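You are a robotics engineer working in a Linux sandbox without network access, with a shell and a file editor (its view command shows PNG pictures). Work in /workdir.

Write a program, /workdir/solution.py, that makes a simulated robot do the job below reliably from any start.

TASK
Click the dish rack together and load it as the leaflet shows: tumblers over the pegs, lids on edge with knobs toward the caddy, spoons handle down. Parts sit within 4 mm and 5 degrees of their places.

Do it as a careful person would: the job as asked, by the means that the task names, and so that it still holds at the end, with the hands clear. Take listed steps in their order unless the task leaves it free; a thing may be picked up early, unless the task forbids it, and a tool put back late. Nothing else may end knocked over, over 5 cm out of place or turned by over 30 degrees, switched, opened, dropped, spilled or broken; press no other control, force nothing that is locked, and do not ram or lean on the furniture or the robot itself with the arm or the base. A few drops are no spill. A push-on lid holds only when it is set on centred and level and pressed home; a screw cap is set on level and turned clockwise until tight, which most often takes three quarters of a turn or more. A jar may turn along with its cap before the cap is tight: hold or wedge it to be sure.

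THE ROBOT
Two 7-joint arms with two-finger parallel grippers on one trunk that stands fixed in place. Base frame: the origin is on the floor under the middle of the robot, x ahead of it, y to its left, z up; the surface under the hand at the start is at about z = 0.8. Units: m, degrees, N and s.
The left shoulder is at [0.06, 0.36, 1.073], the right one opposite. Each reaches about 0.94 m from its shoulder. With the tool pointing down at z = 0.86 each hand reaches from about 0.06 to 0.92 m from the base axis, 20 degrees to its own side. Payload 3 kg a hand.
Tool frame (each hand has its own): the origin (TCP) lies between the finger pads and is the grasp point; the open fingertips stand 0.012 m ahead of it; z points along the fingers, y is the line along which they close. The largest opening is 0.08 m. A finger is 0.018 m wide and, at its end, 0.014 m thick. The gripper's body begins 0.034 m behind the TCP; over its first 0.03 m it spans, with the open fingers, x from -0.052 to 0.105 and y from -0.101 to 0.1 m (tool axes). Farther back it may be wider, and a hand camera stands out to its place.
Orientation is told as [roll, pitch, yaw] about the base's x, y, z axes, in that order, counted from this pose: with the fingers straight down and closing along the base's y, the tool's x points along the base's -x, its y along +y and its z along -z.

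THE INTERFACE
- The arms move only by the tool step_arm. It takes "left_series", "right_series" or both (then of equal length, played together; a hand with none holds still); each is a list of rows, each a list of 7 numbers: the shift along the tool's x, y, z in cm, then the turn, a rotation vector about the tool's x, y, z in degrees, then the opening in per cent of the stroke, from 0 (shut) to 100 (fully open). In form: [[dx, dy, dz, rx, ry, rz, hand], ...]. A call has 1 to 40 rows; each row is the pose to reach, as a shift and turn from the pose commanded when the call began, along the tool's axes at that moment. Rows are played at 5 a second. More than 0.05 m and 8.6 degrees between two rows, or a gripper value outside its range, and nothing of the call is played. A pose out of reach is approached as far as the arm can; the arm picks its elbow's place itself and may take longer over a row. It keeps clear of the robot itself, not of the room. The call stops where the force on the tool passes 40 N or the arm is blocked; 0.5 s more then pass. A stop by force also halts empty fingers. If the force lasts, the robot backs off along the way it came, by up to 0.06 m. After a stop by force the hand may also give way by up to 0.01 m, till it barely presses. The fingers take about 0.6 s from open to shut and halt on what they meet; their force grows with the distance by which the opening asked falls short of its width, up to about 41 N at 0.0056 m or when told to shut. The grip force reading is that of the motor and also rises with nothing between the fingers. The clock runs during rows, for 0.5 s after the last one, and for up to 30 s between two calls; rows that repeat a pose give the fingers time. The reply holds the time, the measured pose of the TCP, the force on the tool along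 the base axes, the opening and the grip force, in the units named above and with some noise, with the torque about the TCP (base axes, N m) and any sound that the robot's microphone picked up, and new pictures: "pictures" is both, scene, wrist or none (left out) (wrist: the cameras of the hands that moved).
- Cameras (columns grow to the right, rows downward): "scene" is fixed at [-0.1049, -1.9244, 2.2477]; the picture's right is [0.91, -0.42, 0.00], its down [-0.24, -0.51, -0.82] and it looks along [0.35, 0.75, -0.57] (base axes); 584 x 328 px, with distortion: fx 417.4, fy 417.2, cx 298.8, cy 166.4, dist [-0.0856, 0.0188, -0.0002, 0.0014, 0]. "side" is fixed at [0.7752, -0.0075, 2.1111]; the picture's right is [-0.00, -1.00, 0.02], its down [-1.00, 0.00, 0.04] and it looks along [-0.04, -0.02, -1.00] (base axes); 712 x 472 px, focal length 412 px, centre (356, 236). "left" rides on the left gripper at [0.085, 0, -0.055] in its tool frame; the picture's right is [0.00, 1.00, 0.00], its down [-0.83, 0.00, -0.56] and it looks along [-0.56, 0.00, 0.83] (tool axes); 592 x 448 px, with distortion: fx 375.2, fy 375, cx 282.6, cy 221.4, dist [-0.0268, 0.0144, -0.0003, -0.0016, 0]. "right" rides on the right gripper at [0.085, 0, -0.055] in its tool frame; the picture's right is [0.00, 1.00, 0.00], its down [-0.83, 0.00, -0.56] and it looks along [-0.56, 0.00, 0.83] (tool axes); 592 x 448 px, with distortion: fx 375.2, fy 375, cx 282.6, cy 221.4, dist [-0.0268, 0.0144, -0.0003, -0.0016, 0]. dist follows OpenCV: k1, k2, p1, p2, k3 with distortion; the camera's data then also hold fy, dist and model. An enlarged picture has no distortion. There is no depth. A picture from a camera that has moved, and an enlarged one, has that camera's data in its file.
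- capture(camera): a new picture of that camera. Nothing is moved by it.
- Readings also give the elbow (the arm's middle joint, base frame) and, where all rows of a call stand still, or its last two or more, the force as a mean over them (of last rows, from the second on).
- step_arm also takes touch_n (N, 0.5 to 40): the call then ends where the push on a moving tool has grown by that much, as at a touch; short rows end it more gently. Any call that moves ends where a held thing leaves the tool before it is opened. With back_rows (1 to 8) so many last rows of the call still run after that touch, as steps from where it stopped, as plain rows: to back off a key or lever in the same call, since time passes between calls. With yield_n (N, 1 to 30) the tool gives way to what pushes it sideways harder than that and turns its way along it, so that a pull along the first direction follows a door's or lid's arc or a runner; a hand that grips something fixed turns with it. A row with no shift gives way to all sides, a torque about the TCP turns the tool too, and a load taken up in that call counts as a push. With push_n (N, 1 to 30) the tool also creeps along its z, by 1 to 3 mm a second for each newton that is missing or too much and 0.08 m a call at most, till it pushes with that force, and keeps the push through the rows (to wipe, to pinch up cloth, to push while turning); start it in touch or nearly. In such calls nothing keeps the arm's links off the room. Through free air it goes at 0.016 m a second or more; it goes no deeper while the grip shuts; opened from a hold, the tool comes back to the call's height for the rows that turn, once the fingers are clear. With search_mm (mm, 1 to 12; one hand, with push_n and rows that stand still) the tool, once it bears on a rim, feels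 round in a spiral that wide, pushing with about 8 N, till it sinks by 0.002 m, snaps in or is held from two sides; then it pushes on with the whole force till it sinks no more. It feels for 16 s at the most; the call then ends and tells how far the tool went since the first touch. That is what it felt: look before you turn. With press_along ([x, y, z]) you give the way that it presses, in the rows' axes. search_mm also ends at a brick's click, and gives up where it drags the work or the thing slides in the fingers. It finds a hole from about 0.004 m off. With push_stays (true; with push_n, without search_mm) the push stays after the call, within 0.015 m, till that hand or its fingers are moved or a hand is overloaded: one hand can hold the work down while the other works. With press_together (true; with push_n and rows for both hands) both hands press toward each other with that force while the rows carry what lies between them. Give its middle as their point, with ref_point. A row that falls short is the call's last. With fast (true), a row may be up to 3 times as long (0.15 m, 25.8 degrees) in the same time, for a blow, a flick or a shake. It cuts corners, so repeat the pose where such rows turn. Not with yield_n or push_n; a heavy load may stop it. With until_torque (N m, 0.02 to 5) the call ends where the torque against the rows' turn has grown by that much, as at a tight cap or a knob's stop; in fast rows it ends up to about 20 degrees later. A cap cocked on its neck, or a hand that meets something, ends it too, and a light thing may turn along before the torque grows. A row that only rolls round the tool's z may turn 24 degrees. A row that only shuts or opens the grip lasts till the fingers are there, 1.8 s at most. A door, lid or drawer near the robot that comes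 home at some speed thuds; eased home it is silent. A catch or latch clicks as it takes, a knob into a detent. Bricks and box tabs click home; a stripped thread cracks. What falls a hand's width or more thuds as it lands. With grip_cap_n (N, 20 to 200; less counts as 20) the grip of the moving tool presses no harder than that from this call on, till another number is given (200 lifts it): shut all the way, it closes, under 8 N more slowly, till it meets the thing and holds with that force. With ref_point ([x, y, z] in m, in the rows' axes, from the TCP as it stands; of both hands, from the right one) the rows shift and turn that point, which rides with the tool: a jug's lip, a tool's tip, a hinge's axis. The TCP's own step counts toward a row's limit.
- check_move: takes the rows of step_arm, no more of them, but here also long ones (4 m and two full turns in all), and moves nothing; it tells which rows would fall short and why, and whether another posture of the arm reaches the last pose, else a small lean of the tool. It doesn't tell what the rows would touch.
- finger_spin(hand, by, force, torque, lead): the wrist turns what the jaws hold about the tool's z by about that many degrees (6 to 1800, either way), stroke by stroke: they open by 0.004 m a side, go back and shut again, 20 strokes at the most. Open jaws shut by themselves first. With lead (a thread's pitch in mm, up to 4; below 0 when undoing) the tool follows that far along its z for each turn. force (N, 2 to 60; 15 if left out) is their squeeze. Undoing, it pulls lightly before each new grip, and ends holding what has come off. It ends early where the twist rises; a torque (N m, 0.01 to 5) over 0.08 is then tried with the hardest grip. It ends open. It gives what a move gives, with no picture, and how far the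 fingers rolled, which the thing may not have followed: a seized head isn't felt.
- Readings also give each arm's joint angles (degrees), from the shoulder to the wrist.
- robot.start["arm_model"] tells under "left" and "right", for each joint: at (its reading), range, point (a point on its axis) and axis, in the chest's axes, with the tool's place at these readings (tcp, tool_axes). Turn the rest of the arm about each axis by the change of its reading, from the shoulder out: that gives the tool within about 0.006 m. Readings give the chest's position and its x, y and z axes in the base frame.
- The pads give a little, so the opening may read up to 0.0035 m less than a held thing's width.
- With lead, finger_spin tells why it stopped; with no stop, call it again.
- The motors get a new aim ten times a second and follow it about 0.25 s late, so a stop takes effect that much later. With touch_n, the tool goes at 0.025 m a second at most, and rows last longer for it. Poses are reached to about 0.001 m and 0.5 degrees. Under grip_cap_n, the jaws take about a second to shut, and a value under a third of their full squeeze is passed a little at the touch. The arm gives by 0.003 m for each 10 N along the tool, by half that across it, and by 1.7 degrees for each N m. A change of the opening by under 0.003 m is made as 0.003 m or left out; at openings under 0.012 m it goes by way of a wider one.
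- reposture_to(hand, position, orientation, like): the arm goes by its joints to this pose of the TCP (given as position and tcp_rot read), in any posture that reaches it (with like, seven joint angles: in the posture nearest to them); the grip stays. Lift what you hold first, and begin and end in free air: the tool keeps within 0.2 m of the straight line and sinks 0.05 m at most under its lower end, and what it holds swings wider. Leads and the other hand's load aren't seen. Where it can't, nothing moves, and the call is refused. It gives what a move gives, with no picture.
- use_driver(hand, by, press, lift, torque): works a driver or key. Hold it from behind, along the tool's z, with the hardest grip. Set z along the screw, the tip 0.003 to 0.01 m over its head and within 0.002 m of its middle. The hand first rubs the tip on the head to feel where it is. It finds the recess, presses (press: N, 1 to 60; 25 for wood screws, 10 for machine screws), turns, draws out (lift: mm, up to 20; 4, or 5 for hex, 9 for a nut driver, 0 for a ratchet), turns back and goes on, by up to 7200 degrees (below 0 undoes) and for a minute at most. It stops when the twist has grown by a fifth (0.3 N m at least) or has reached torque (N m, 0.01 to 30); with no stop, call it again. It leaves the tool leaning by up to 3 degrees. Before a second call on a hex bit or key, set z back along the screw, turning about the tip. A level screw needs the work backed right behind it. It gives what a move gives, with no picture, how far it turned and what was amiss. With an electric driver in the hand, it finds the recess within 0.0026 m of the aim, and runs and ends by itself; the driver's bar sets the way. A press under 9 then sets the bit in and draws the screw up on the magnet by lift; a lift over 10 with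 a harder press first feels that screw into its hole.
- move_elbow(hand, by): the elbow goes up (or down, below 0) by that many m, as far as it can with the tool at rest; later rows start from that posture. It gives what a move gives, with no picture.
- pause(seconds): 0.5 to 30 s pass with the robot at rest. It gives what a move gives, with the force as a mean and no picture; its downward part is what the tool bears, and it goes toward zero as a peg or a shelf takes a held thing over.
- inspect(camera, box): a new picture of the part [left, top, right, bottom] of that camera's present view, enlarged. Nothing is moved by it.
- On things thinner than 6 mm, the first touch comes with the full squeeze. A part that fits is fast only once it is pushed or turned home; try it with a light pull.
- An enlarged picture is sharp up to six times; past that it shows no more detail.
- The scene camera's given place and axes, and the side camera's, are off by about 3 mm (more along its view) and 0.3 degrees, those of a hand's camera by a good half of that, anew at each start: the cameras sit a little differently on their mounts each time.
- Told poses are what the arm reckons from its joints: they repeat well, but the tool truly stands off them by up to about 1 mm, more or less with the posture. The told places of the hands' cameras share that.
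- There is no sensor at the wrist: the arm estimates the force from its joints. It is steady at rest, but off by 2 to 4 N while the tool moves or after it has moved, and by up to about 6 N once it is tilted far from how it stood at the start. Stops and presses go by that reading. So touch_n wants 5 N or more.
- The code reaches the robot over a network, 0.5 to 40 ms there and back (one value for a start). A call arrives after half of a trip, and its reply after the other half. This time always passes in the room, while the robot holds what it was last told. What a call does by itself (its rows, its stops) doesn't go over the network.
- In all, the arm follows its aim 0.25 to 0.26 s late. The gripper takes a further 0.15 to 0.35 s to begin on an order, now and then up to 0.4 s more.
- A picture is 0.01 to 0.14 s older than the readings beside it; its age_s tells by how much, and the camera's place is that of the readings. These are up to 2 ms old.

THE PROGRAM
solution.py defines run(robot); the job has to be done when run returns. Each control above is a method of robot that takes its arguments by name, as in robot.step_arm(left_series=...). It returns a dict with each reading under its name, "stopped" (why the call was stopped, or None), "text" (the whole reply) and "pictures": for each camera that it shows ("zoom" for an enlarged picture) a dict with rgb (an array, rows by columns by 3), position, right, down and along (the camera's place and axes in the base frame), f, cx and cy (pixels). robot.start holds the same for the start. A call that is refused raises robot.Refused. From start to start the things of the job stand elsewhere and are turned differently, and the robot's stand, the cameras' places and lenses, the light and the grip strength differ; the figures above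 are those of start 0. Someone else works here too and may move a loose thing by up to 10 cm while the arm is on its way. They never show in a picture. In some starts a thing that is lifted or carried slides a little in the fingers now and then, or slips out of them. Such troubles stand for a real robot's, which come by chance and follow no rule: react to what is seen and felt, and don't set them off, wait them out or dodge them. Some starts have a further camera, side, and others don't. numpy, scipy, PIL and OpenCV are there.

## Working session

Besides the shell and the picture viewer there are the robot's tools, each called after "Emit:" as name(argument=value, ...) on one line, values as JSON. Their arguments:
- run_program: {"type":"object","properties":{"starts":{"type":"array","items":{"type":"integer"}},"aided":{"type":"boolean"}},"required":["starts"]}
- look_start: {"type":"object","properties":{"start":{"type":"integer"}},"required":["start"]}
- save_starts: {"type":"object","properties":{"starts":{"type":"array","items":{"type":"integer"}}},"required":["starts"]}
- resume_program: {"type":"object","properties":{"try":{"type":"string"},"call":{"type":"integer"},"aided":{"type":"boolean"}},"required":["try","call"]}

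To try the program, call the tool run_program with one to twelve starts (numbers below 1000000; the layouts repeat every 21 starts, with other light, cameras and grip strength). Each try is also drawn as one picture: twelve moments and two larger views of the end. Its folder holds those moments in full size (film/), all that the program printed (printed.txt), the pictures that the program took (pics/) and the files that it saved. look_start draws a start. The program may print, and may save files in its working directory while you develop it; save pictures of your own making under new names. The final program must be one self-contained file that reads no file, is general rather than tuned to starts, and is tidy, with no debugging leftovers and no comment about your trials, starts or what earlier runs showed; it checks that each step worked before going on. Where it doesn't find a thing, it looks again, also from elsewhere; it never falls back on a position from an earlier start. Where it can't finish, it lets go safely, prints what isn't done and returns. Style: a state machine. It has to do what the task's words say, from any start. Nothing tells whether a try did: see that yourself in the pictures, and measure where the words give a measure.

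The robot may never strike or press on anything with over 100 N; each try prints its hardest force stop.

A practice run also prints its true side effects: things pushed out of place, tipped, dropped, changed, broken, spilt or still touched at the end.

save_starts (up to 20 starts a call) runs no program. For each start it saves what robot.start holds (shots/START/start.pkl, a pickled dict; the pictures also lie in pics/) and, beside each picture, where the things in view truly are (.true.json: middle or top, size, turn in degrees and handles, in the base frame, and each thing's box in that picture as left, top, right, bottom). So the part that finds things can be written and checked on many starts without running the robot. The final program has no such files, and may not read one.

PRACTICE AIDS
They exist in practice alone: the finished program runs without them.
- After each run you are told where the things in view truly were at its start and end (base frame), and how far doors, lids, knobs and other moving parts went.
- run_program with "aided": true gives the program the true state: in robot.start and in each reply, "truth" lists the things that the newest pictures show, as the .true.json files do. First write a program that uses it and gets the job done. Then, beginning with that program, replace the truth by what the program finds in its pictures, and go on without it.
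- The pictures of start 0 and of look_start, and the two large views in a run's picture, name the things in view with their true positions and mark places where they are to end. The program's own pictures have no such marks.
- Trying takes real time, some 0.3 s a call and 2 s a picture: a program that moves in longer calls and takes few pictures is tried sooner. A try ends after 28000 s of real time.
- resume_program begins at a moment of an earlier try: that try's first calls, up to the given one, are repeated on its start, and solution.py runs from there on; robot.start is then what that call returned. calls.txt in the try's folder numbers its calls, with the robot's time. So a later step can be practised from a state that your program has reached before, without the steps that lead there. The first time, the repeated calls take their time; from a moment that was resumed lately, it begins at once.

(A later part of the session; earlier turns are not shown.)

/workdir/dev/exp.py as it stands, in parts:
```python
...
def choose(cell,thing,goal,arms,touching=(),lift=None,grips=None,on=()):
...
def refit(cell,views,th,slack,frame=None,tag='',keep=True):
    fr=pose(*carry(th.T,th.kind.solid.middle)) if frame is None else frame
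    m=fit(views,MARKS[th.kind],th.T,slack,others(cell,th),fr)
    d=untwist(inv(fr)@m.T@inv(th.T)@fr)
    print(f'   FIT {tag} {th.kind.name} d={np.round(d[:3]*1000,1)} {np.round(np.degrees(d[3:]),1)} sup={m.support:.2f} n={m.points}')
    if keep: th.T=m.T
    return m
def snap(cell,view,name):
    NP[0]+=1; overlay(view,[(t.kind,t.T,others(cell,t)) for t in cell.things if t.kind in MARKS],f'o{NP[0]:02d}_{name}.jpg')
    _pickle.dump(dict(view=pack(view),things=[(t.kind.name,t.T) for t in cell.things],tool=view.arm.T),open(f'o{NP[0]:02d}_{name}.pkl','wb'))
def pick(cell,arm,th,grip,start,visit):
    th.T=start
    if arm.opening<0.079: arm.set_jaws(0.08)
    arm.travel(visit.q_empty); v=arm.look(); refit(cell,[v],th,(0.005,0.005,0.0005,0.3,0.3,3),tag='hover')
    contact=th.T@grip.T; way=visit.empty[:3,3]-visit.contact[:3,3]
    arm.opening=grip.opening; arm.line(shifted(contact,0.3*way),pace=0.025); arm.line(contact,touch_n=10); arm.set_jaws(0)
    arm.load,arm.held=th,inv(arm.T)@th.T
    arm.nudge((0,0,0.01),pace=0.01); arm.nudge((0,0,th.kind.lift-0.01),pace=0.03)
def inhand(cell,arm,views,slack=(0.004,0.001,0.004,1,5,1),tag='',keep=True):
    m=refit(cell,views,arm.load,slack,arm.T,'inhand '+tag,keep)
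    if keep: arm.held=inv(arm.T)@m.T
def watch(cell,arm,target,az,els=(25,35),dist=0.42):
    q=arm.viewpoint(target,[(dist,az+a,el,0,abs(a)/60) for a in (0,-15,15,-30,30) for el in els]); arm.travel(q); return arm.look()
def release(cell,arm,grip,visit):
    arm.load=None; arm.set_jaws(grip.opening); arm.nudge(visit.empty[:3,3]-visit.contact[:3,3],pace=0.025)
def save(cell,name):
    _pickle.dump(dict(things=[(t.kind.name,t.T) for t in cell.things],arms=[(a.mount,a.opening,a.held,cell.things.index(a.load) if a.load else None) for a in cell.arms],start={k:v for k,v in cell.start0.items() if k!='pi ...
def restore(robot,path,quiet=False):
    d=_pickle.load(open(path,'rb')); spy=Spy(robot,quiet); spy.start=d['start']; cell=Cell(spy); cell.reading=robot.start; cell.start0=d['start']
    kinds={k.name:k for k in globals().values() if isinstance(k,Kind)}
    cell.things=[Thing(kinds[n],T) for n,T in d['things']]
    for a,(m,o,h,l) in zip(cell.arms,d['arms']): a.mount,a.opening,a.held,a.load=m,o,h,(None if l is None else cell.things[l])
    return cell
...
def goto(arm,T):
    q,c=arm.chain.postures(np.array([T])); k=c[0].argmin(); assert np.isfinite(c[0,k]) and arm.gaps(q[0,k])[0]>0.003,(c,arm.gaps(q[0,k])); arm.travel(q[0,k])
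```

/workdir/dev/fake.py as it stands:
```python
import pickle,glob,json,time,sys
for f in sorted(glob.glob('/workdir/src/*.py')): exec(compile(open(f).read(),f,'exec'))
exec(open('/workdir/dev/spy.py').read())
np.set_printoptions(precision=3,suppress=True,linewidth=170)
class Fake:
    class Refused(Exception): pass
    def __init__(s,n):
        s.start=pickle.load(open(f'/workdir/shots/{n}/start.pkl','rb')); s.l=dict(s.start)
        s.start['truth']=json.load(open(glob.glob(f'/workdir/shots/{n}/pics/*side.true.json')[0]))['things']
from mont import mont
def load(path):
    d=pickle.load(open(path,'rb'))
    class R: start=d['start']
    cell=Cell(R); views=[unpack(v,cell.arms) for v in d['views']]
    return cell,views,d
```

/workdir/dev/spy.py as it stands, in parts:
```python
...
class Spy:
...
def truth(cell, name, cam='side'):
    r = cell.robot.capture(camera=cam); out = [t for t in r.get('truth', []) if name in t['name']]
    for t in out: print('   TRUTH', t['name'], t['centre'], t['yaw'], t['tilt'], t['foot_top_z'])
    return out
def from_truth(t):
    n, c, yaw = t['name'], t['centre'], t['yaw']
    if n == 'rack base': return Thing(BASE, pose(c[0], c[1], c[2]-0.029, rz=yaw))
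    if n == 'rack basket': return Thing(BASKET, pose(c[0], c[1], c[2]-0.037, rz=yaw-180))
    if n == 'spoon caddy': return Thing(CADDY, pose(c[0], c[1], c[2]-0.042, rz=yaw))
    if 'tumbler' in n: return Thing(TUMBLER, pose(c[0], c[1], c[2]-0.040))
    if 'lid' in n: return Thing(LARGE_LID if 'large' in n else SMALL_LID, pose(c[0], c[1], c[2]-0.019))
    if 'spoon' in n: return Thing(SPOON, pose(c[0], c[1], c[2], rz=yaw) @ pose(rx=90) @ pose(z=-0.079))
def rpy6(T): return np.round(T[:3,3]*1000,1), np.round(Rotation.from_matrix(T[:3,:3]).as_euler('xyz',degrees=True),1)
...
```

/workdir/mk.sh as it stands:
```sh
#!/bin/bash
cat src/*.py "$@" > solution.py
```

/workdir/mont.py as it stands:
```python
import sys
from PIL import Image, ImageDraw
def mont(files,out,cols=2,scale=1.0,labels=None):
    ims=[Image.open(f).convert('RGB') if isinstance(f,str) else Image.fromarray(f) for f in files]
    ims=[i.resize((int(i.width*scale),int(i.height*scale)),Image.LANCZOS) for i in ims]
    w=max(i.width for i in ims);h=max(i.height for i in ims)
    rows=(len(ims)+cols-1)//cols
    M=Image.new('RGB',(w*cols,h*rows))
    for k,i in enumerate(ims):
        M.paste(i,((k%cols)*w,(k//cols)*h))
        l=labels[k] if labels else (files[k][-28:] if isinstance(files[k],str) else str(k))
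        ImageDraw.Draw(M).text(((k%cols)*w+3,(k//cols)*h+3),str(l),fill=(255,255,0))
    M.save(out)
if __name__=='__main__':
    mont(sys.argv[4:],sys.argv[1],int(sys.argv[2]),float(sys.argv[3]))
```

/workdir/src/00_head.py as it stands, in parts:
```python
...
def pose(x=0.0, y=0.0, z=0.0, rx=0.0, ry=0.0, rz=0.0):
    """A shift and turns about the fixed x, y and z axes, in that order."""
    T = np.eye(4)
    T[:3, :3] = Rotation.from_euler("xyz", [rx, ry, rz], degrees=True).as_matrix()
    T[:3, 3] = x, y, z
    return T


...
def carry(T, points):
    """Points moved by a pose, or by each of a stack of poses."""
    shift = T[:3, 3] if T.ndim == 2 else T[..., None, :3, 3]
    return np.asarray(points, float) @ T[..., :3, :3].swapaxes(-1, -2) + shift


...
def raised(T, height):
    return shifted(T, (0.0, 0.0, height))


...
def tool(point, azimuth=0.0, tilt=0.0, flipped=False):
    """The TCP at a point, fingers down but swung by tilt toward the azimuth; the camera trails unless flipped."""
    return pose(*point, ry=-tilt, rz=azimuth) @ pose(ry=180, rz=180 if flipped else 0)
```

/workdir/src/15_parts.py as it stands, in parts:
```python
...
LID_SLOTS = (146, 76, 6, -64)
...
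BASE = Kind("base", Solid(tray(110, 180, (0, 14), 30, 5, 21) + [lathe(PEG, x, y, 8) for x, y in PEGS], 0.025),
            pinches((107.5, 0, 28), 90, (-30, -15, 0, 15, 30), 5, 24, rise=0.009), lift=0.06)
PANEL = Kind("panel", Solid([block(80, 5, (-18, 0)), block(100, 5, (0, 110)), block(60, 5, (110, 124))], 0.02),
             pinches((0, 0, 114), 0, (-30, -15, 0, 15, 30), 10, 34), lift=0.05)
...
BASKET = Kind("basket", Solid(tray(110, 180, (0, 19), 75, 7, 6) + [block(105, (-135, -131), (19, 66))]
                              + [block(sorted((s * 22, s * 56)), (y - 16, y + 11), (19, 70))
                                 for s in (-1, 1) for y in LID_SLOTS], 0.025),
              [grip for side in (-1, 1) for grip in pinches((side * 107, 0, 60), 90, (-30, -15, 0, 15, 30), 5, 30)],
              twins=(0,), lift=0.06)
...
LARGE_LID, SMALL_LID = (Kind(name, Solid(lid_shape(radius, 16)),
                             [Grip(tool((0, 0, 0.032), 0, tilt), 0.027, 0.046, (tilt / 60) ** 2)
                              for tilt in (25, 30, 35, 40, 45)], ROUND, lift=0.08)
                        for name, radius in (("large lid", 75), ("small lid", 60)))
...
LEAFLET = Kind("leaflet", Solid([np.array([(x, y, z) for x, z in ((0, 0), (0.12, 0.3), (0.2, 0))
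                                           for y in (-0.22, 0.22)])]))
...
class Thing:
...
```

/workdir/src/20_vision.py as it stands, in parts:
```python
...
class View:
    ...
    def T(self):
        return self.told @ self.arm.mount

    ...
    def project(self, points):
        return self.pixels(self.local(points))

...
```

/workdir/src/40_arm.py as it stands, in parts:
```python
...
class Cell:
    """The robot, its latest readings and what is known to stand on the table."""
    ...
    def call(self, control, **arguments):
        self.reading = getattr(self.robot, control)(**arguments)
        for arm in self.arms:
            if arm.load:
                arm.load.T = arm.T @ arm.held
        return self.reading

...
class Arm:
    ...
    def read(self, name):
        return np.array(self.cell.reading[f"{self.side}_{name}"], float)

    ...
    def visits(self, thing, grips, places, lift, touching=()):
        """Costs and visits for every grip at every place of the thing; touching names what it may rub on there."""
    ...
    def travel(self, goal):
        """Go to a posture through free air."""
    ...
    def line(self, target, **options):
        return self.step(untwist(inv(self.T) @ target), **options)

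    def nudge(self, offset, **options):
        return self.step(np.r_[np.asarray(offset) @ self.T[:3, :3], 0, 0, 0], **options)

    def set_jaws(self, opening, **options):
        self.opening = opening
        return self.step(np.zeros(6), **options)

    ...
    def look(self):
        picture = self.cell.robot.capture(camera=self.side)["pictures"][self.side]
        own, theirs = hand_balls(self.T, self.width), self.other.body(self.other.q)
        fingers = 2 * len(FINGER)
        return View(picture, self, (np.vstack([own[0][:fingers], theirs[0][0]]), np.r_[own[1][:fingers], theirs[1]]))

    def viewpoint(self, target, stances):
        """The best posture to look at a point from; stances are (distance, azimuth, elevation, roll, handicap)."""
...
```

```bash
cd /workdir && cat > dev/t6.py <<'EOF'
exec(open('dev/fake.py').read()); exec(open('dev/exp.py').read())
class R0: start=pickle.load(open('runs/014_start3/c.pkl','rb'))['start']; Refused=Exception
cell=restore(R0,'runs/014_start3/c.pkl'); L,R=cell.arms
of=lambda k:[t for t in cell.things if t.kind is k]
bk=of(BASKET)[0]
for arm in (L,R):
    c,v=arm.visits(bk,BASKET.grips,np.array([bk.T]),0.06,of(PANEL)); print(c.ravel())
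EOF
python dev/t6.py
```

```text
[  inf   inf   inf 0.358   inf 0.599   inf   inf   inf   inf   inf   inf   inf   inf   inf   inf   inf   inf   inf   inf]
[  inf   inf 0.259 3.941 0.248 2.404 0.263 1.243   inf   inf   inf   inf   inf   inf   inf   inf   inf   inf   inf   inf]
```

```bash
cd /workdir && cat > dev/e9.py <<'EOF'
def run(robot):
    cell=restore(robot,'/workdir/runs/012_start3/a.pkl'); L,R=cell.arms
    of=lambda k:[t for t in cell.things if t.kind is k]
    base,bk=of(BASE)[0],of(BASKET)[0]; cell.robot.quiet=True
    def both():
        for arm,s in ((L,1),(R,-1)):
            arm.set_jaws(0); P=tool(carry(bk.T,(0,s*np.sign(bk.T[1,1])*0.177,0.087)),0 if s<0 else -30,0 if s<0 else 5); goto(arm,raised(P,0.05)); arm.line(raised(P,0.01)); arm.line(raised(P,-0.01),touch_n=7)
        for k in range(5):
            r=cell.call('step_arm',left_series=[[0,0,0.4,0,0,0,0]]*2,right_series=[[0,0,0.4,0,0,0,0]]*2,pictures='none'); print(r['left_position'],r['right_position'],r['left_force'],r['right_force'],r['stopped'],'heard' in r['text'])
            if r['stopped']: break
        for arm in (L,R): arm.nudge((0,0,0.07))
        L.travel(L.home)
    arm,grip,start,va,end,vb=choose(cell,bk,base.T@pose(z=0.142,rz=180),[L],of(PANEL))
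    pick(cell,arm,bk,grip,start,va); arm.travel(vb.q_loaded); v=arm.look(); inhand(cell,arm,[v],(0.003,0.003,0.003,3,3,2))
    contact=end@inv(arm.held); cell.robot.quiet=False
    arm.line(raised(contact,0.022)); arm.line(raised(contact,-0.006),touch_n=10); release(cell,arm,grip,vb); bk.T=end; cell.robot.quiet=True; truth(cell,'basket')
    both(); truth(cell,'basket')
EOF
./mk.sh dev/spy.py dev/exp.py dev/e9.py
```

```text
(no output)
```

Emit:
resume_program(try="012_start3", call=95, aided=true)

```text
start 3: the program ran to its end; ended at 167 s after 33 calls; force stops 0; side effects: none; picture: runs/016_start3/film.png
truly, at the start (base frame, m): rack base middle [0.797, -0.098, 0.829], turned -163.0 degrees; small tumbler middle [0.467, -0.405, 0.844], turned -91.0 degrees; small tumbler middle [0.464, -0.51, 0.844], turned -91.0 degrees; small tumbler middle [0.461, -0.615, 0.844], turned -91.0 degrees; small tumbler middle [0.562, -0.408, 0.844], turned -91.0 degrees; small tumbler middle [0.559, -0.513, 0.844], turned -91.0 degrees; small tumbler middle [0.556, -0.618, 0.844], turned -91.0 degrees; rack basket middle [0.726, 0.358, 0.837], turned 177.0 degrees; large washed lid middle [0.856, -0.43, 0.823], turned -91.0 degrees; large washed lid middle [0.851, -0.615, 0.823], turned -91.0 degrees; small washed lid middle [0.686, -0.431, 0.823], turned -91.0 degrees; small washed lid middle [0.682, -0.596, 0.823], turned -91.0 degrees; spoon caddy middle [0.517, 0.431, 0.842], turned -63.0 degrees; red-handled spoon middle [0.5, 0.044, 0.805], turned 92.0 degrees; red-handled spoon middle [0.526, -0.021, 0.805], turned 100.0 degrees; red-handled spoon middle [0.516, -0.099, 0.805], turned 99.0 degrees
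truly, at the end (base frame, m): rack base middle [0.746, -0.116, 0.829], turned 180.0 degrees; small tumbler middle [0.467, -0.405, 0.844], turned -91.0 degrees; small tumbler middle [0.464, -0.51, 0.844], turned -91.0 degrees; small tumbler middle [0.461, -0.615, 0.844], turned -91.0 degrees; small tumbler middle [0.562, -0.408, 0.844], turned -91.0 degrees; small tumbler middle [0.559, -0.513, 0.844], turned -91.0 degrees; small tumbler middle [0.556, -0.618, 0.844], turned -91.0 degrees; rack basket middle [0.746, -0.115, 0.979], turned 0.0 degrees; large washed lid middle [0.856, -0.43, 0.823], turned -91.0 degrees; large washed lid middle [0.851, -0.615, 0.823], turned -91.0 degrees; small washed lid middle [0.686, -0.431, 0.823], turned -91.0 degrees; small washed lid middle [0.682, -0.596, 0.823], turned -91.0 degrees; spoon caddy middle [0.517, 0.431, 0.842], turned -63.0 degrees; red-handled spoon middle [0.5, 0.044, 0.805], turned 92.0 degrees; red-handled spoon middle [0.526, -0.021, 0.805], turned 100.0 degrees; red-handled spoon middle [0.516, -0.099, 0.805], turned 99.0 degrees
CHOOSE basket 1.73 left 14
   FIT hover basket d=[-0.4  0.1 -0.1] [ 0.  -0.1  0. ] sup=0.87 n=1336
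   FIT inhand  basket d=[ 1.2 -0.7  0.7] [ 0.  -0.1 -0.1] sup=0.85 n=690
#12 t=139.9 l step p=[0.6409, -0.1155, 1.0261] r=[0.3, -0.8, -90.1] F=[1.1, -0.3, -3.4] w=0.005
#13 t=141.5 l step p=[0.6395, -0.1158, 1.0019] r=[0.6, -0.3, -90.2] F=[-4.2, 1.3, 4.7] w=0.005
#14 t=144.2 l step p=[0.6389, -0.1153, 1.0006] r=[0.0, -0.2, -90.2] F=[0.5, -0.7, -0.1] w=0.03
#15 t=145.8 l step p=[0.6396, -0.1154, 1.0965] r=[0.0, -0.2, -90.3] F=[0.7, -0.4, 0.2] w=0.03
   TRUTH rack basket [0.746, -0.115, 0.979] 0.0 0 [0.942, 1.017]
#20 t=150.9 l step p=[0.7464, 0.0621, 1.0297] r=[0.0, -4.9, -30.5] F=[1.5, 0.2, 0.5] w=0.0 stopped in row 1 (left hand): the force on the tool changed by as much as was asked; the commanded pose now lies on the row's line, as far along as the tool got
#24 t=156.9 r step p=[0.746, -0.2918, 1.0289] r=[-0.1, 0.0, 0.0] F=[-1.0, -0.9, 1.7] w=0.0 stopped in row 1 (right hand): the force on the tool changed by as much as was asked; the commanded pose now lies on the row's line, as far along as the tool go
[0.7464, 0.0621, 1.0297] [0.746, -0.2918, 1.0289] [0.3, 1.4, 5.8] [-1.3, -1.0, 7.3] None False
[0.7465, 0.0621, 1.0297] [0.746, -0.2918, 1.0289] [-3.6, 3.1, 11.9] [-1.6, -1.3, 13.1] None False
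[0.7465, 0.0621, 1.0297] [0.746, -0.2918, 1.0289] [-4.4, 3.6, 17.5] [-2.6, -1.4, 19.2] None False
[0.7464, 0.0621, 1.0297] [0.746, -0.2918, 1.0289] [-5.1, 4.2, 23.0] [-3.7, -1.7, 25.3] None False
[0.7465, 0.0621, 1.0297] [0.746, -0.2918, 1.0289] [-9.0, 5.8, 28.7] [-4.5, -1.9, 31.3] None False
   TRUTH rack basket [0.746, -0.115, 0.979] 0.0 0 [0.942, 1.017]
```

```bash
cd /workdir && cat > dev/e10.py <<'EOF'
def run(robot):
    cell=restore(robot,'/workdir/runs/014_start3/c.pkl'); L,R=cell.arms
    of=lambda k:[t for t in cell.things if t.kind is k]
    base,bk=of(BASE)[0],of(BASKET)[0]; cell.robot.quiet=True
    v=watch(cell,R,bk.T[:3,3],40,(55,65),0.36); refit(cell,[v],bk,(0.003,0.003,0.001,0.2,0.2,2))
    for y,lid in zip(LID_SLOTS,of(LARGE_LID)+of(SMALL_LID)):
        goal=bk.T@pose(0,(y+4)/1000,0.0976 if lid.kind is LARGE_LID else 0.0801,rx=90)
        arm,grip,start,va,end,vb=choose(cell,lid,goal,[R],[bk])
        pick(cell,arm,lid,grip,start,va); print('w',arm.width); v=arm.look(); inhand(cell,arm,[v],(0.003,0.001,0.003,2,6,2),keep=False)
        arm.travel(vb.q_loaded); v=arm.look(); inhand(cell,arm,[v],(0.003,0.001,0.003,2,6,2)); refit(cell,[v],bk,(0.003,0.003,0.001,0.2,0.2,1),keep=False); snap(cell,v,'lid')
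        contact=end@inv(arm.held); print('contact',rpy6(contact)[0]); cell.robot.quiet=False
        arm.line(raised(contact,0.05)); arm.line(raised(contact,-0.008),touch_n=7); v=arm.look(); snap(cell,v,'lidin'); cell.robot.quiet=True
        lid.T=arm.T@arm.held; print('at touch',rpy6(inv(bk.T)@lid.T))
        release(cell,arm,grip,vb); v=arm.look(); refit(cell,[v],lid,(0.005,0.005,0.005,5,1,5)); T=inv(bk.T)@lid.T; print('set',T[:3,3].round(4),T[:3,2].round(3)); snap(cell,v,'lidset')
    R.travel(R.home); truth(cell,'lid'); truth(cell,'basket'); save(cell,'d')
EOF
./mk.sh dev/spy.py dev/exp.py dev/e10.py
```

```text
(no output)
```

Emit:
resume_program(try="014_start3", call=153, aided=true)

```text
start 3: the program ran to its end; ended at 293 s after 81 calls; force stops 0; side effects: none; picture: runs/017_start3/film.png
truly, at the start (base frame, m): rack base middle [0.797, -0.098, 0.829], turned -163.0 degrees; small tumbler middle [0.467, -0.405, 0.844], turned -91.0 degrees; small tumbler middle [0.464, -0.51, 0.844], turned -91.0 degrees; small tumbler middle [0.461, -0.615, 0.844], turned -91.0 degrees; small tumbler middle [0.562, -0.408, 0.844], turned -91.0 degrees; small tumbler middle [0.559, -0.513, 0.844], turned -91.0 degrees; small tumbler middle [0.556, -0.618, 0.844], turned -91.0 degrees; rack basket middle [0.726, 0.358, 0.837], turned 177.0 degrees; large washed lid middle [0.856, -0.43, 0.823], turned -91.0 degrees; large washed lid middle [0.851, -0.615, 0.823], turned -91.0 degrees; small washed lid middle [0.686, -0.431, 0.823], turned -91.0 degrees; small washed lid middle [0.682, -0.596, 0.823], turned -91.0 degrees; spoon caddy middle [0.517, 0.431, 0.842], turned -63.0 degrees; red-handled spoon middle [0.5, 0.044, 0.805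], turned 92.0 degrees; red-handled spoon middle [0.526, -0.021, 0.805], turned 100.0 degrees; red-handled spoon middle [0.516, -0.099, 0.805], turned 99.0 degrees
truly, at the end (base frame, m): rack base middle [0.746, -0.116, 0.829], turned 180.0 degrees; small tumbler middle [0.467, -0.405, 0.844], turned -91.0 degrees; small tumbler middle [0.464, -0.51, 0.844], turned -91.0 degrees; small tumbler middle [0.461, -0.615, 0.844], turned -91.0 degrees; small tumbler middle [0.562, -0.408, 0.844], turned -91.0 degrees; small tumbler middle [0.559, -0.513, 0.844], turned -91.0 degrees; small tumbler middle [0.556, -0.618, 0.844], turned -91.0 degrees; rack basket middle [0.746, -0.115, 0.979], turned 180.0 degrees; large washed lid middle [0.747, 0.005, 1.036], turned -170.0 degrees; large washed lid middle [0.747, -0.065, 1.036], turned 170.0 degrees; small washed lid middle [0.745, -0.14, 1.0], turned -57.0 degrees; small washed lid middle [0.827, -0.184, 1.018], turned -92.0 degrees; spoon caddy middle [0.517, 0.431, 0.842], turned -63.0 degrees; red-handled spoon middle [0.5, 0.044, 0.805], turned 92.0 degrees; red-handled spoon middle [0.526, -0.021, 0.805], turned 100.0 degrees; red-handled spoon middle [0.516, -0.099, 0.805], turned 99.0 degrees
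as much as was asked; the commanded pose now lies on the row's line, as far along as the tool go
at touch (array([ 0.5, 79.9, 98.9]), array([-166.3,   89.6,  103.8]))
   FIT  large lid d=[-1.4  3.8  0.5] [-0.2 -0.   0.6] sup=0.20 n=293
set [-0.0011  0.0837  0.0993] [ 0.012 -1.    -0.004]
CHOOSE small lid 2.93 right 1
   FIT hover small lid d=[ 0.3 -1.6 -0.4] [-0.1 -0.  -0. ] sup=0.95 n=238
w 0.0257
   FIT inhand  small lid d=[ 0.8  0.5 -0.6] [ 0.4 -0.8 -0.3] sup=0.42 n=480
   FIT inhand  small lid d=[-0.6 -0.  -0. ] [-0.1 -1.7  0.1] sup=0.51 n=457
   FIT  basket d=[ 0.4 -1.5 -0.1] [-0.1 -0.  -0.2] sup=0.93 n=203
contact [ 746.6 -136.  1022. ]
#54 t=260.1 r step p=[0.7468, -0.1352, 1.0721] r=[0.3, 62.1, -90.3] F=[-0.3, -0.2, -1.3] w=0.0257
#55 t=261.4 r step p=[0.7465, -0.1355, 1.0618] r=[0.2, 62.1, -89.8] F=[-1.1, 0.5, -0.1] w=0.0257 stopped in row 1 (right hand): the force on the tool changed by as much as was asked; the commanded pose now lies on the row's line, as far along as the tool go
at touch (array([-1.000e-01,  1.060e+01,  1.199e+02]), array([-153.8,   89.9,  116.4]))
   FIT  small lid d=[2.2 1.9 0.1] [ 3.3 -0.   0.5] sup=0.17 n=229
set [0.0019 0.0125 0.1212] [ 0.011 -0.998 -0.059]
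CHOOSE small lid 5.04 right 3
   FIT hover small lid d=[-1.1 -0.5 -0.5] [-0.1  0.1 -0.1] sup=0.98 n=208
w 0.0257
   FIT inhand  small lid d=[ 1.4  0.9 -0.9] [-0.3 -0.4 -0.1] sup=0.57 n=514
   FIT inhand  small lid d=[ 0.1  1.  -0.4] [ 0.2 -0.6  0.3] sup=0.47 n=511
   FIT  basket d=[ 0.6 -1.6 -0.3] [-0.2 -0.  -0.1] sup=0.84 n=376
contact [ 746.  -206.5 1021. ]
#73 t=285.0 r step p=[0.7456, -0.207, 1.0723] r=[-0.1, 51.1, -90.7] F=[0.3, 1.4, 2.7] w=0.0257
#74 t=287.4 r step p=[0.7455, -0.2066, 1.0364] r=[0.5, 51.2, -90.0] F=[0.7, 0.5, 1.0] w=0.0257 stopped in row 2 (right hand): the force on the tool changed by as much as was asked; the commanded pose now lies on the row's line, as far along as the tool go
at touch (array([ -0.5, -60.1,  95.7]), array([-165.1,   89.6,  104.9]))
   FIT  small lid d=[-1.2 -2.   0.7] [-0.1  0.  -1. ] sup=0.07 n=274
set [-0.0014 -0.0621  0.0964] [-0.016 -1.    -0.005]
   TRUTH large washed lid [0.747, 0.005, 1.036] -170.0 100 [0.929, 1.144]
   TRUTH large washed lid [0.747, -0.065, 1.036] 170.0 100 [0.929, 1.144]
   TRUTH small washed lid [0.745, -0.14, 1.0] -57.0 177 [0.978, 1.023]
   TRUTH small washed lid [0.827, -0.184, 1.018] -92.0 49 [0.959, 1.078]
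   TRUTH rack basket [0.746, -0.115, 0.979] 180.0 0 [0.942, 1.017]
SAVED d after call 81
```

```bash
cd /workdir && cut -c1-130 runs/017_start3/printed.txt | head -26;  python mont.py v/a.png 3 0.45 runs/017_start3/o*.jpg
```

```text
   FIT  basket d=[ 0.5  0.1 -0.3] [ 0.1 -0.1 -0.1] sup=0.94 n=1264
CHOOSE large lid 2.0 right 2
   FIT hover large lid d=[-0.4 -0.9 -0.6] [-0.1 -0.   0.2] sup=0.99 n=251
w 0.0259
   FIT inhand  large lid d=[-0.3  0.5  0.1] [-0.2  0.5 -0.1] sup=0.63 n=530
   FIT inhand  large lid d=[ 0.1  0.3 -0.1] [-0.1  0.1 -0.2] sup=0.60 n=532
   FIT  basket d=[ 0.4 -1.2 -0. ] [-0.  -0.  -0.1] sup=0.95 n=151
contact [ 747.1    3.  1039.5]
#16 t=207.5 r step p=[0.7478, 0.0025, 1.0888] r=[0.3, 55.1, -89.8] F=[0.0, 0.8, -1.7] w=0.0259
#17 t=210.4 r step p=[0.7476, 0.0034, 1.0405] r=[0.1, 54.6, -90.0] F=[-0.9, -0.6, -0.2] w=0.0259 stopped in row 2 (right hand): th
at touch (array([  0.6, 150.4,  98.4]), array([ -30.1,   89.7, -120.2]))
   FIT  large lid d=[ 0.4  3.7 -0.8] [ 2.   0.  -0.5] sup=0.31 n=319
set [0.0011 0.1541 0.0983] [-0.01  -0.999 -0.031]
CHOOSE large lid 2.06 right 2
   FIT hover large lid d=[ 0.7  0.5 -0.5] [ 0.1 -0.1 -0. ] sup=0.99 n=256
w 0.0259
   FIT inhand  large lid d=[ 0.3 -0.3  0.6] [0.1 0.6 0. ] sup=0.71 n=534
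   FIT inhand  large lid d=[ 0.7  0.3 -0.5] [ 0.  -0.1 -0.2] sup=0.57 n=533
   FIT  basket d=[ 0.5 -1.6 -0.1] [-0.  -0.  -0.1] sup=1.00 n=136
contact [ 746.6  -66.6 1038.5]
#35 t=231.0 r step p=[0.7469, -0.0669, 1.0889] r=[-0.3, 55.1, -90.3] F=[0.1, 1.2, 0.2] w=0.0259
#36 t=234.0 r step p=[0.7472, -0.0667, 1.0396] r=[-0.4, 55.5, -90.4] F=[-0.2, 0.4, -1.7] w=0.0259 stopped in row 2 (right hand): t
at touch (array([ 0.5, 79.9, 98.9]), array([-166.3,   89.6,  103.8]))
   FIT  large lid d=[-1.4  3.8  0.5] [-0.2 -0.   0.6] sup=0.20 n=293
set [-0.0011  0.0837  0.0993] [ 0.012 -1.    -0.004]
CHOOSE small lid 2.93 right 1
```

View /workdir/v/a.png

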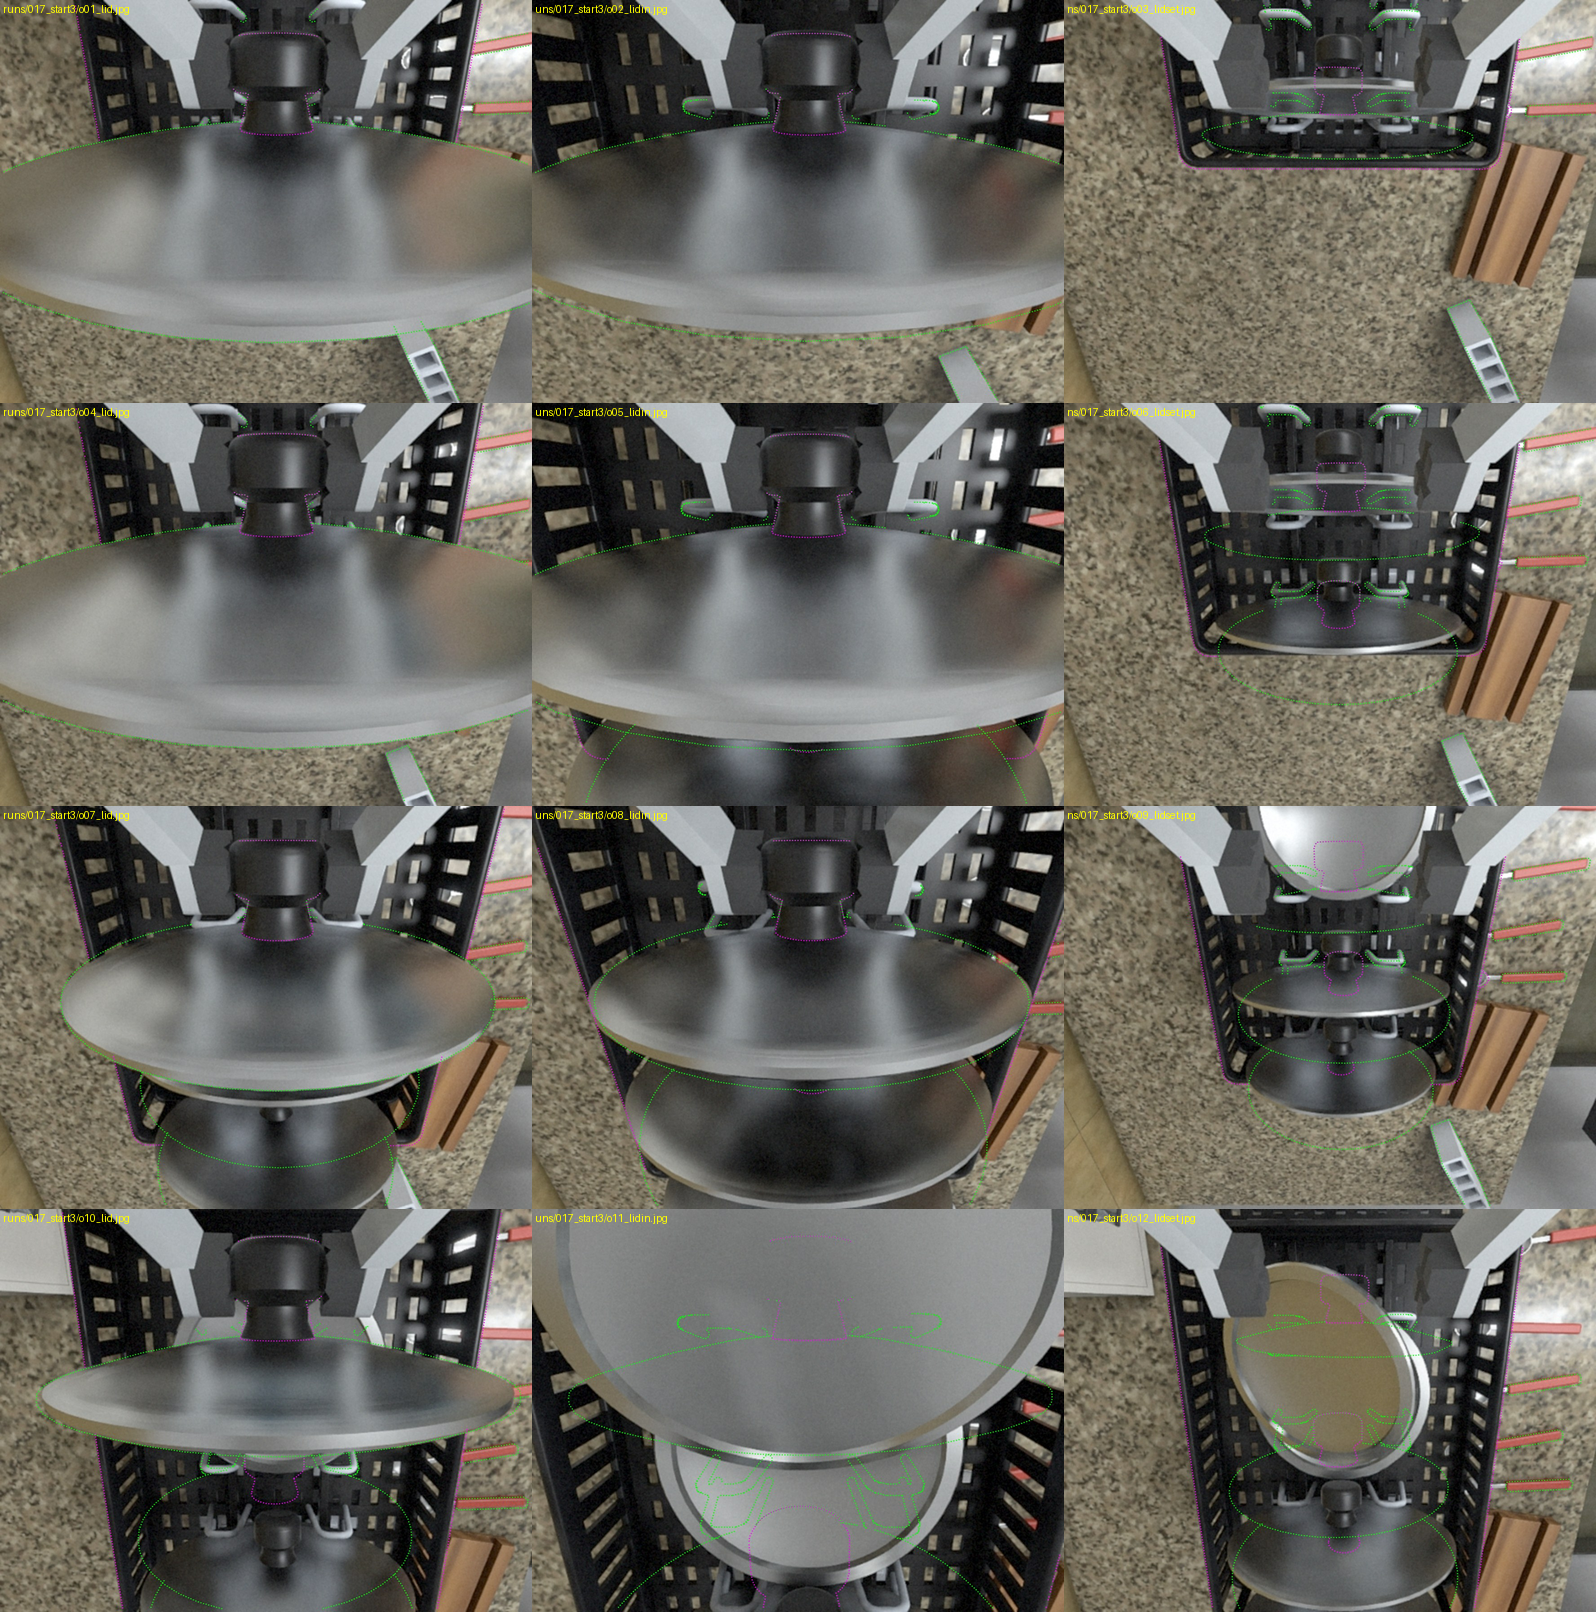

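```bash
cd /workdir && cat > dev/e11.py <<'EOF'
def run(robot):
    cell=Cell(Spy(robot,quiet=True)); L,R=cell.arms; cell.start0=robot.start
    cell.things=[from_truth(t) for t in robot.start['truth']]+[Thing(LEAFLET,pose(0.96,-0.51,0.8))]
    for k,y in enumerate((-0.61,-0.41)):
        P=np.array([0.985,y,0.855])
        q=R.viewpoint(P,[(d,az,el,r,abs(r)/60+abs(az)/30+d*10) for d in (0.2,0.24,0.28) for az in (0,-15,15) for el in (30,40) for r in (0,180)]); R.travel(q); v=R.look()
        u=v.project(P); w=0.075/norm(v.T[:3,3]-P)*375
        print(u,w)
        for j,(dx,dy) in enumerate(((0,0),(-.45,0),(.45,0))):
            s=w if j==0 else 0.5*w
            cell.robot.inspect(camera='right',box=[int(u[0]+dx*w-s),int(u[1]-s*.75),int(u[0]+dx*w+s),int(u[1]+s*.75)])
EOF
./mk.sh dev/spy.py dev/exp.py dev/e11.py
```

```text
(no output)
```

Emit:
run_program(starts=[3], aided=true)

```text
start 3: the program ran to its end; ended at 4 s after 10 calls; force stops 0; side effects: none; picture: runs/018_start3/film.png
truly, at the start (base frame, m): rack base middle [0.797, -0.098, 0.829], turned -163.0 degrees; small tumbler middle [0.467, -0.405, 0.844], turned -91.0 degrees; small tumbler middle [0.464, -0.51, 0.844], turned -91.0 degrees; small tumbler middle [0.461, -0.615, 0.844], turned -91.0 degrees; small tumbler middle [0.562, -0.408, 0.844], turned -91.0 degrees; small tumbler middle [0.559, -0.513, 0.844], turned -91.0 degrees; small tumbler middle [0.556, -0.618, 0.844], turned -91.0 degrees; rack basket middle [0.726, 0.358, 0.837], turned 177.0 degrees; large washed lid middle [0.856, -0.43, 0.823], turned -91.0 degrees; large washed lid middle [0.851, -0.615, 0.823], turned -91.0 degrees; small washed lid middle [0.686, -0.431, 0.823], turned -91.0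 degrees; small washed lid middle [0.682, -0.596, 0.823], turned -91.0 degrees; spoon caddy middle [0.517, 0.431, 0.842], turned -63.0 degrees; red-handled spoon middle [0.5, 0.044, 0.805], turned 92.0 degrees; red-handled spoon middle [0.526, -0.021, 0.805], turned 100.0 degrees; red-handled spoon middle [0.516, -0.099, 0.805], turned 99.0 degrees
truly, at the end (base frame, m): rack base middle [0.797, -0.098, 0.829], turned -163.0 degrees; small tumbler middle [0.467, -0.405, 0.844], turned -91.0 degrees; small tumbler middle [0.464, -0.51, 0.844], turned -91.0 degrees; small tumbler middle [0.461, -0.615, 0.844], turned -91.0 degrees; small tumbler middle [0.562, -0.408, 0.844], turned -91.0 degrees; small tumbler middle [0.559, -0.513, 0.844], turned -91.0 degrees; small tumbler middle [0.556, -0.618, 0.844], turned -91.0 degrees; rack basket middle [0.726, 0.358, 0.837], turned 177.0 degrees; large washed lid middle [0.856, -0.43, 0.823], turned -91.0 degrees; large washed lid middle [0.851, -0.615, 0.823], turned -91.0 degrees; small washed lid middle [0.686, -0.431, 0.823], turned -91.0 degrees; small washed lid middle [0.682, -0.596, 0.823], turned -91.0 degrees; spoon caddy middle [0.517, 0.431, 0.842], turned -63.0 degrees; red-handled spoon middle [0.5, 0.044, 0.805], turned 92.0 degrees; red-handled spoon middle [0.526, -0.021, 0.805], turned 100.0 degrees; red-handled spoon middle [0.516, -0.099, 0.805], turned 99.0 degrees
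[281.9209215  220.94616595] 117.03258514968046
[280.36428824 221.95190515] 140.63445798533496
```

```bash
cd /workdir && ls runs/018_start3/pics/*.png; python mont.py v/a.png 3 0.8 runs/018_start3/pics/*zoom.png
```

```text
runs/018_start3/pics/000_left.png
runs/018_start3/pics/000_right.png
runs/018_start3/pics/000_scene.png
runs/018_start3/pics/000_side.png
runs/018_start3/pics/002_right.png
runs/018_start3/pics/003_zoom.png
runs/018_start3/pics/004_zoom.png
runs/018_start3/pics/005_zoom.png
runs/018_start3/pics/007_right.png
runs/018_start3/pics/008_zoom.png
runs/018_start3/pics/009_zoom.png
runs/018_start3/pics/010_zoom.png
```

View /workdir/v/a.png

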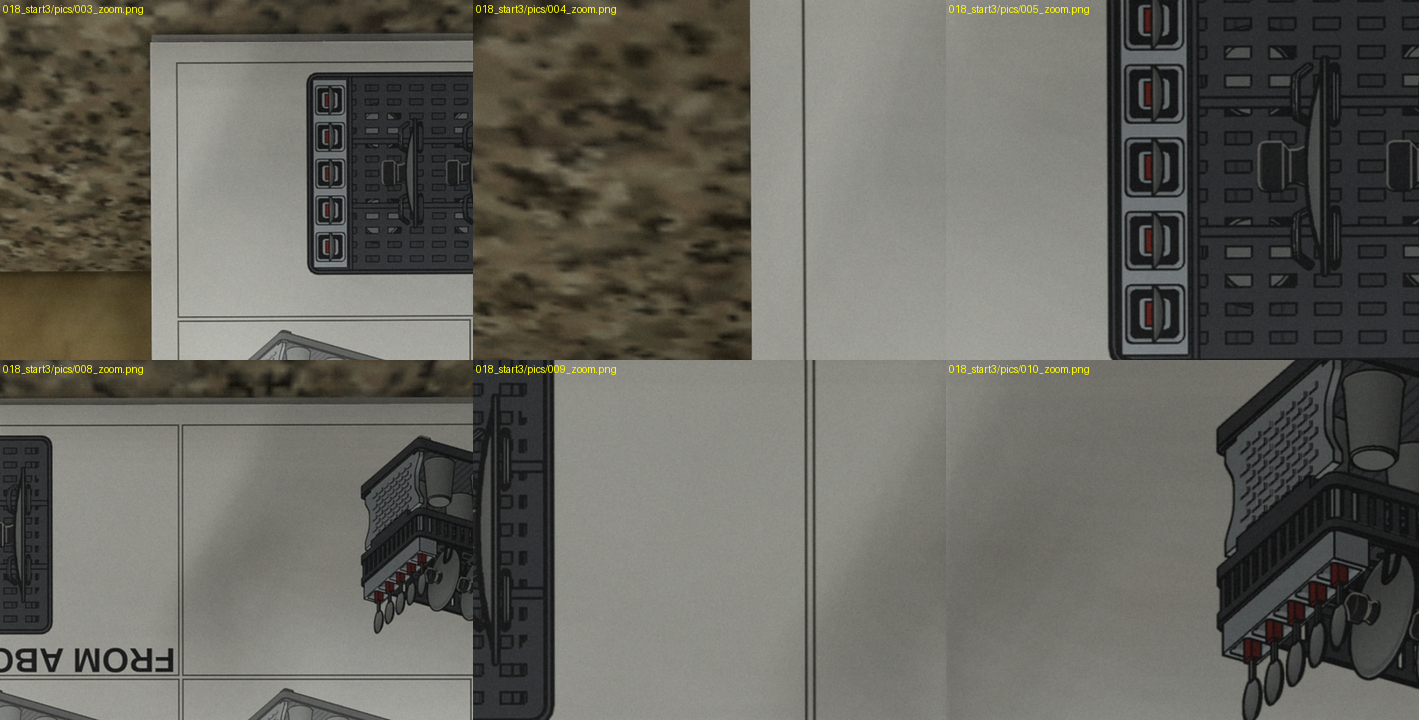

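```bash
cd /workdir && python -c "
import cv2,numpy as np
a=cv2.imread('runs/018_start3/pics/005_zoom.png')[50:370,200:592]; b=cv2.imread('runs/018_start3/pics/009_zoom.png')[30:400,0:110]
f=lambda x,s:cv2.resize((255*np.clip(x/150.,0,1)**0.75).astype(np.uint8),None,fx=s,fy=s,interpolation=cv2.INTER_CUBIC)
a=f(a,3);b=f(b,960/370); cv2.imwrite('v/a.png',np.hstack([a,b[:960]]))"
```

```text
(no output)
```

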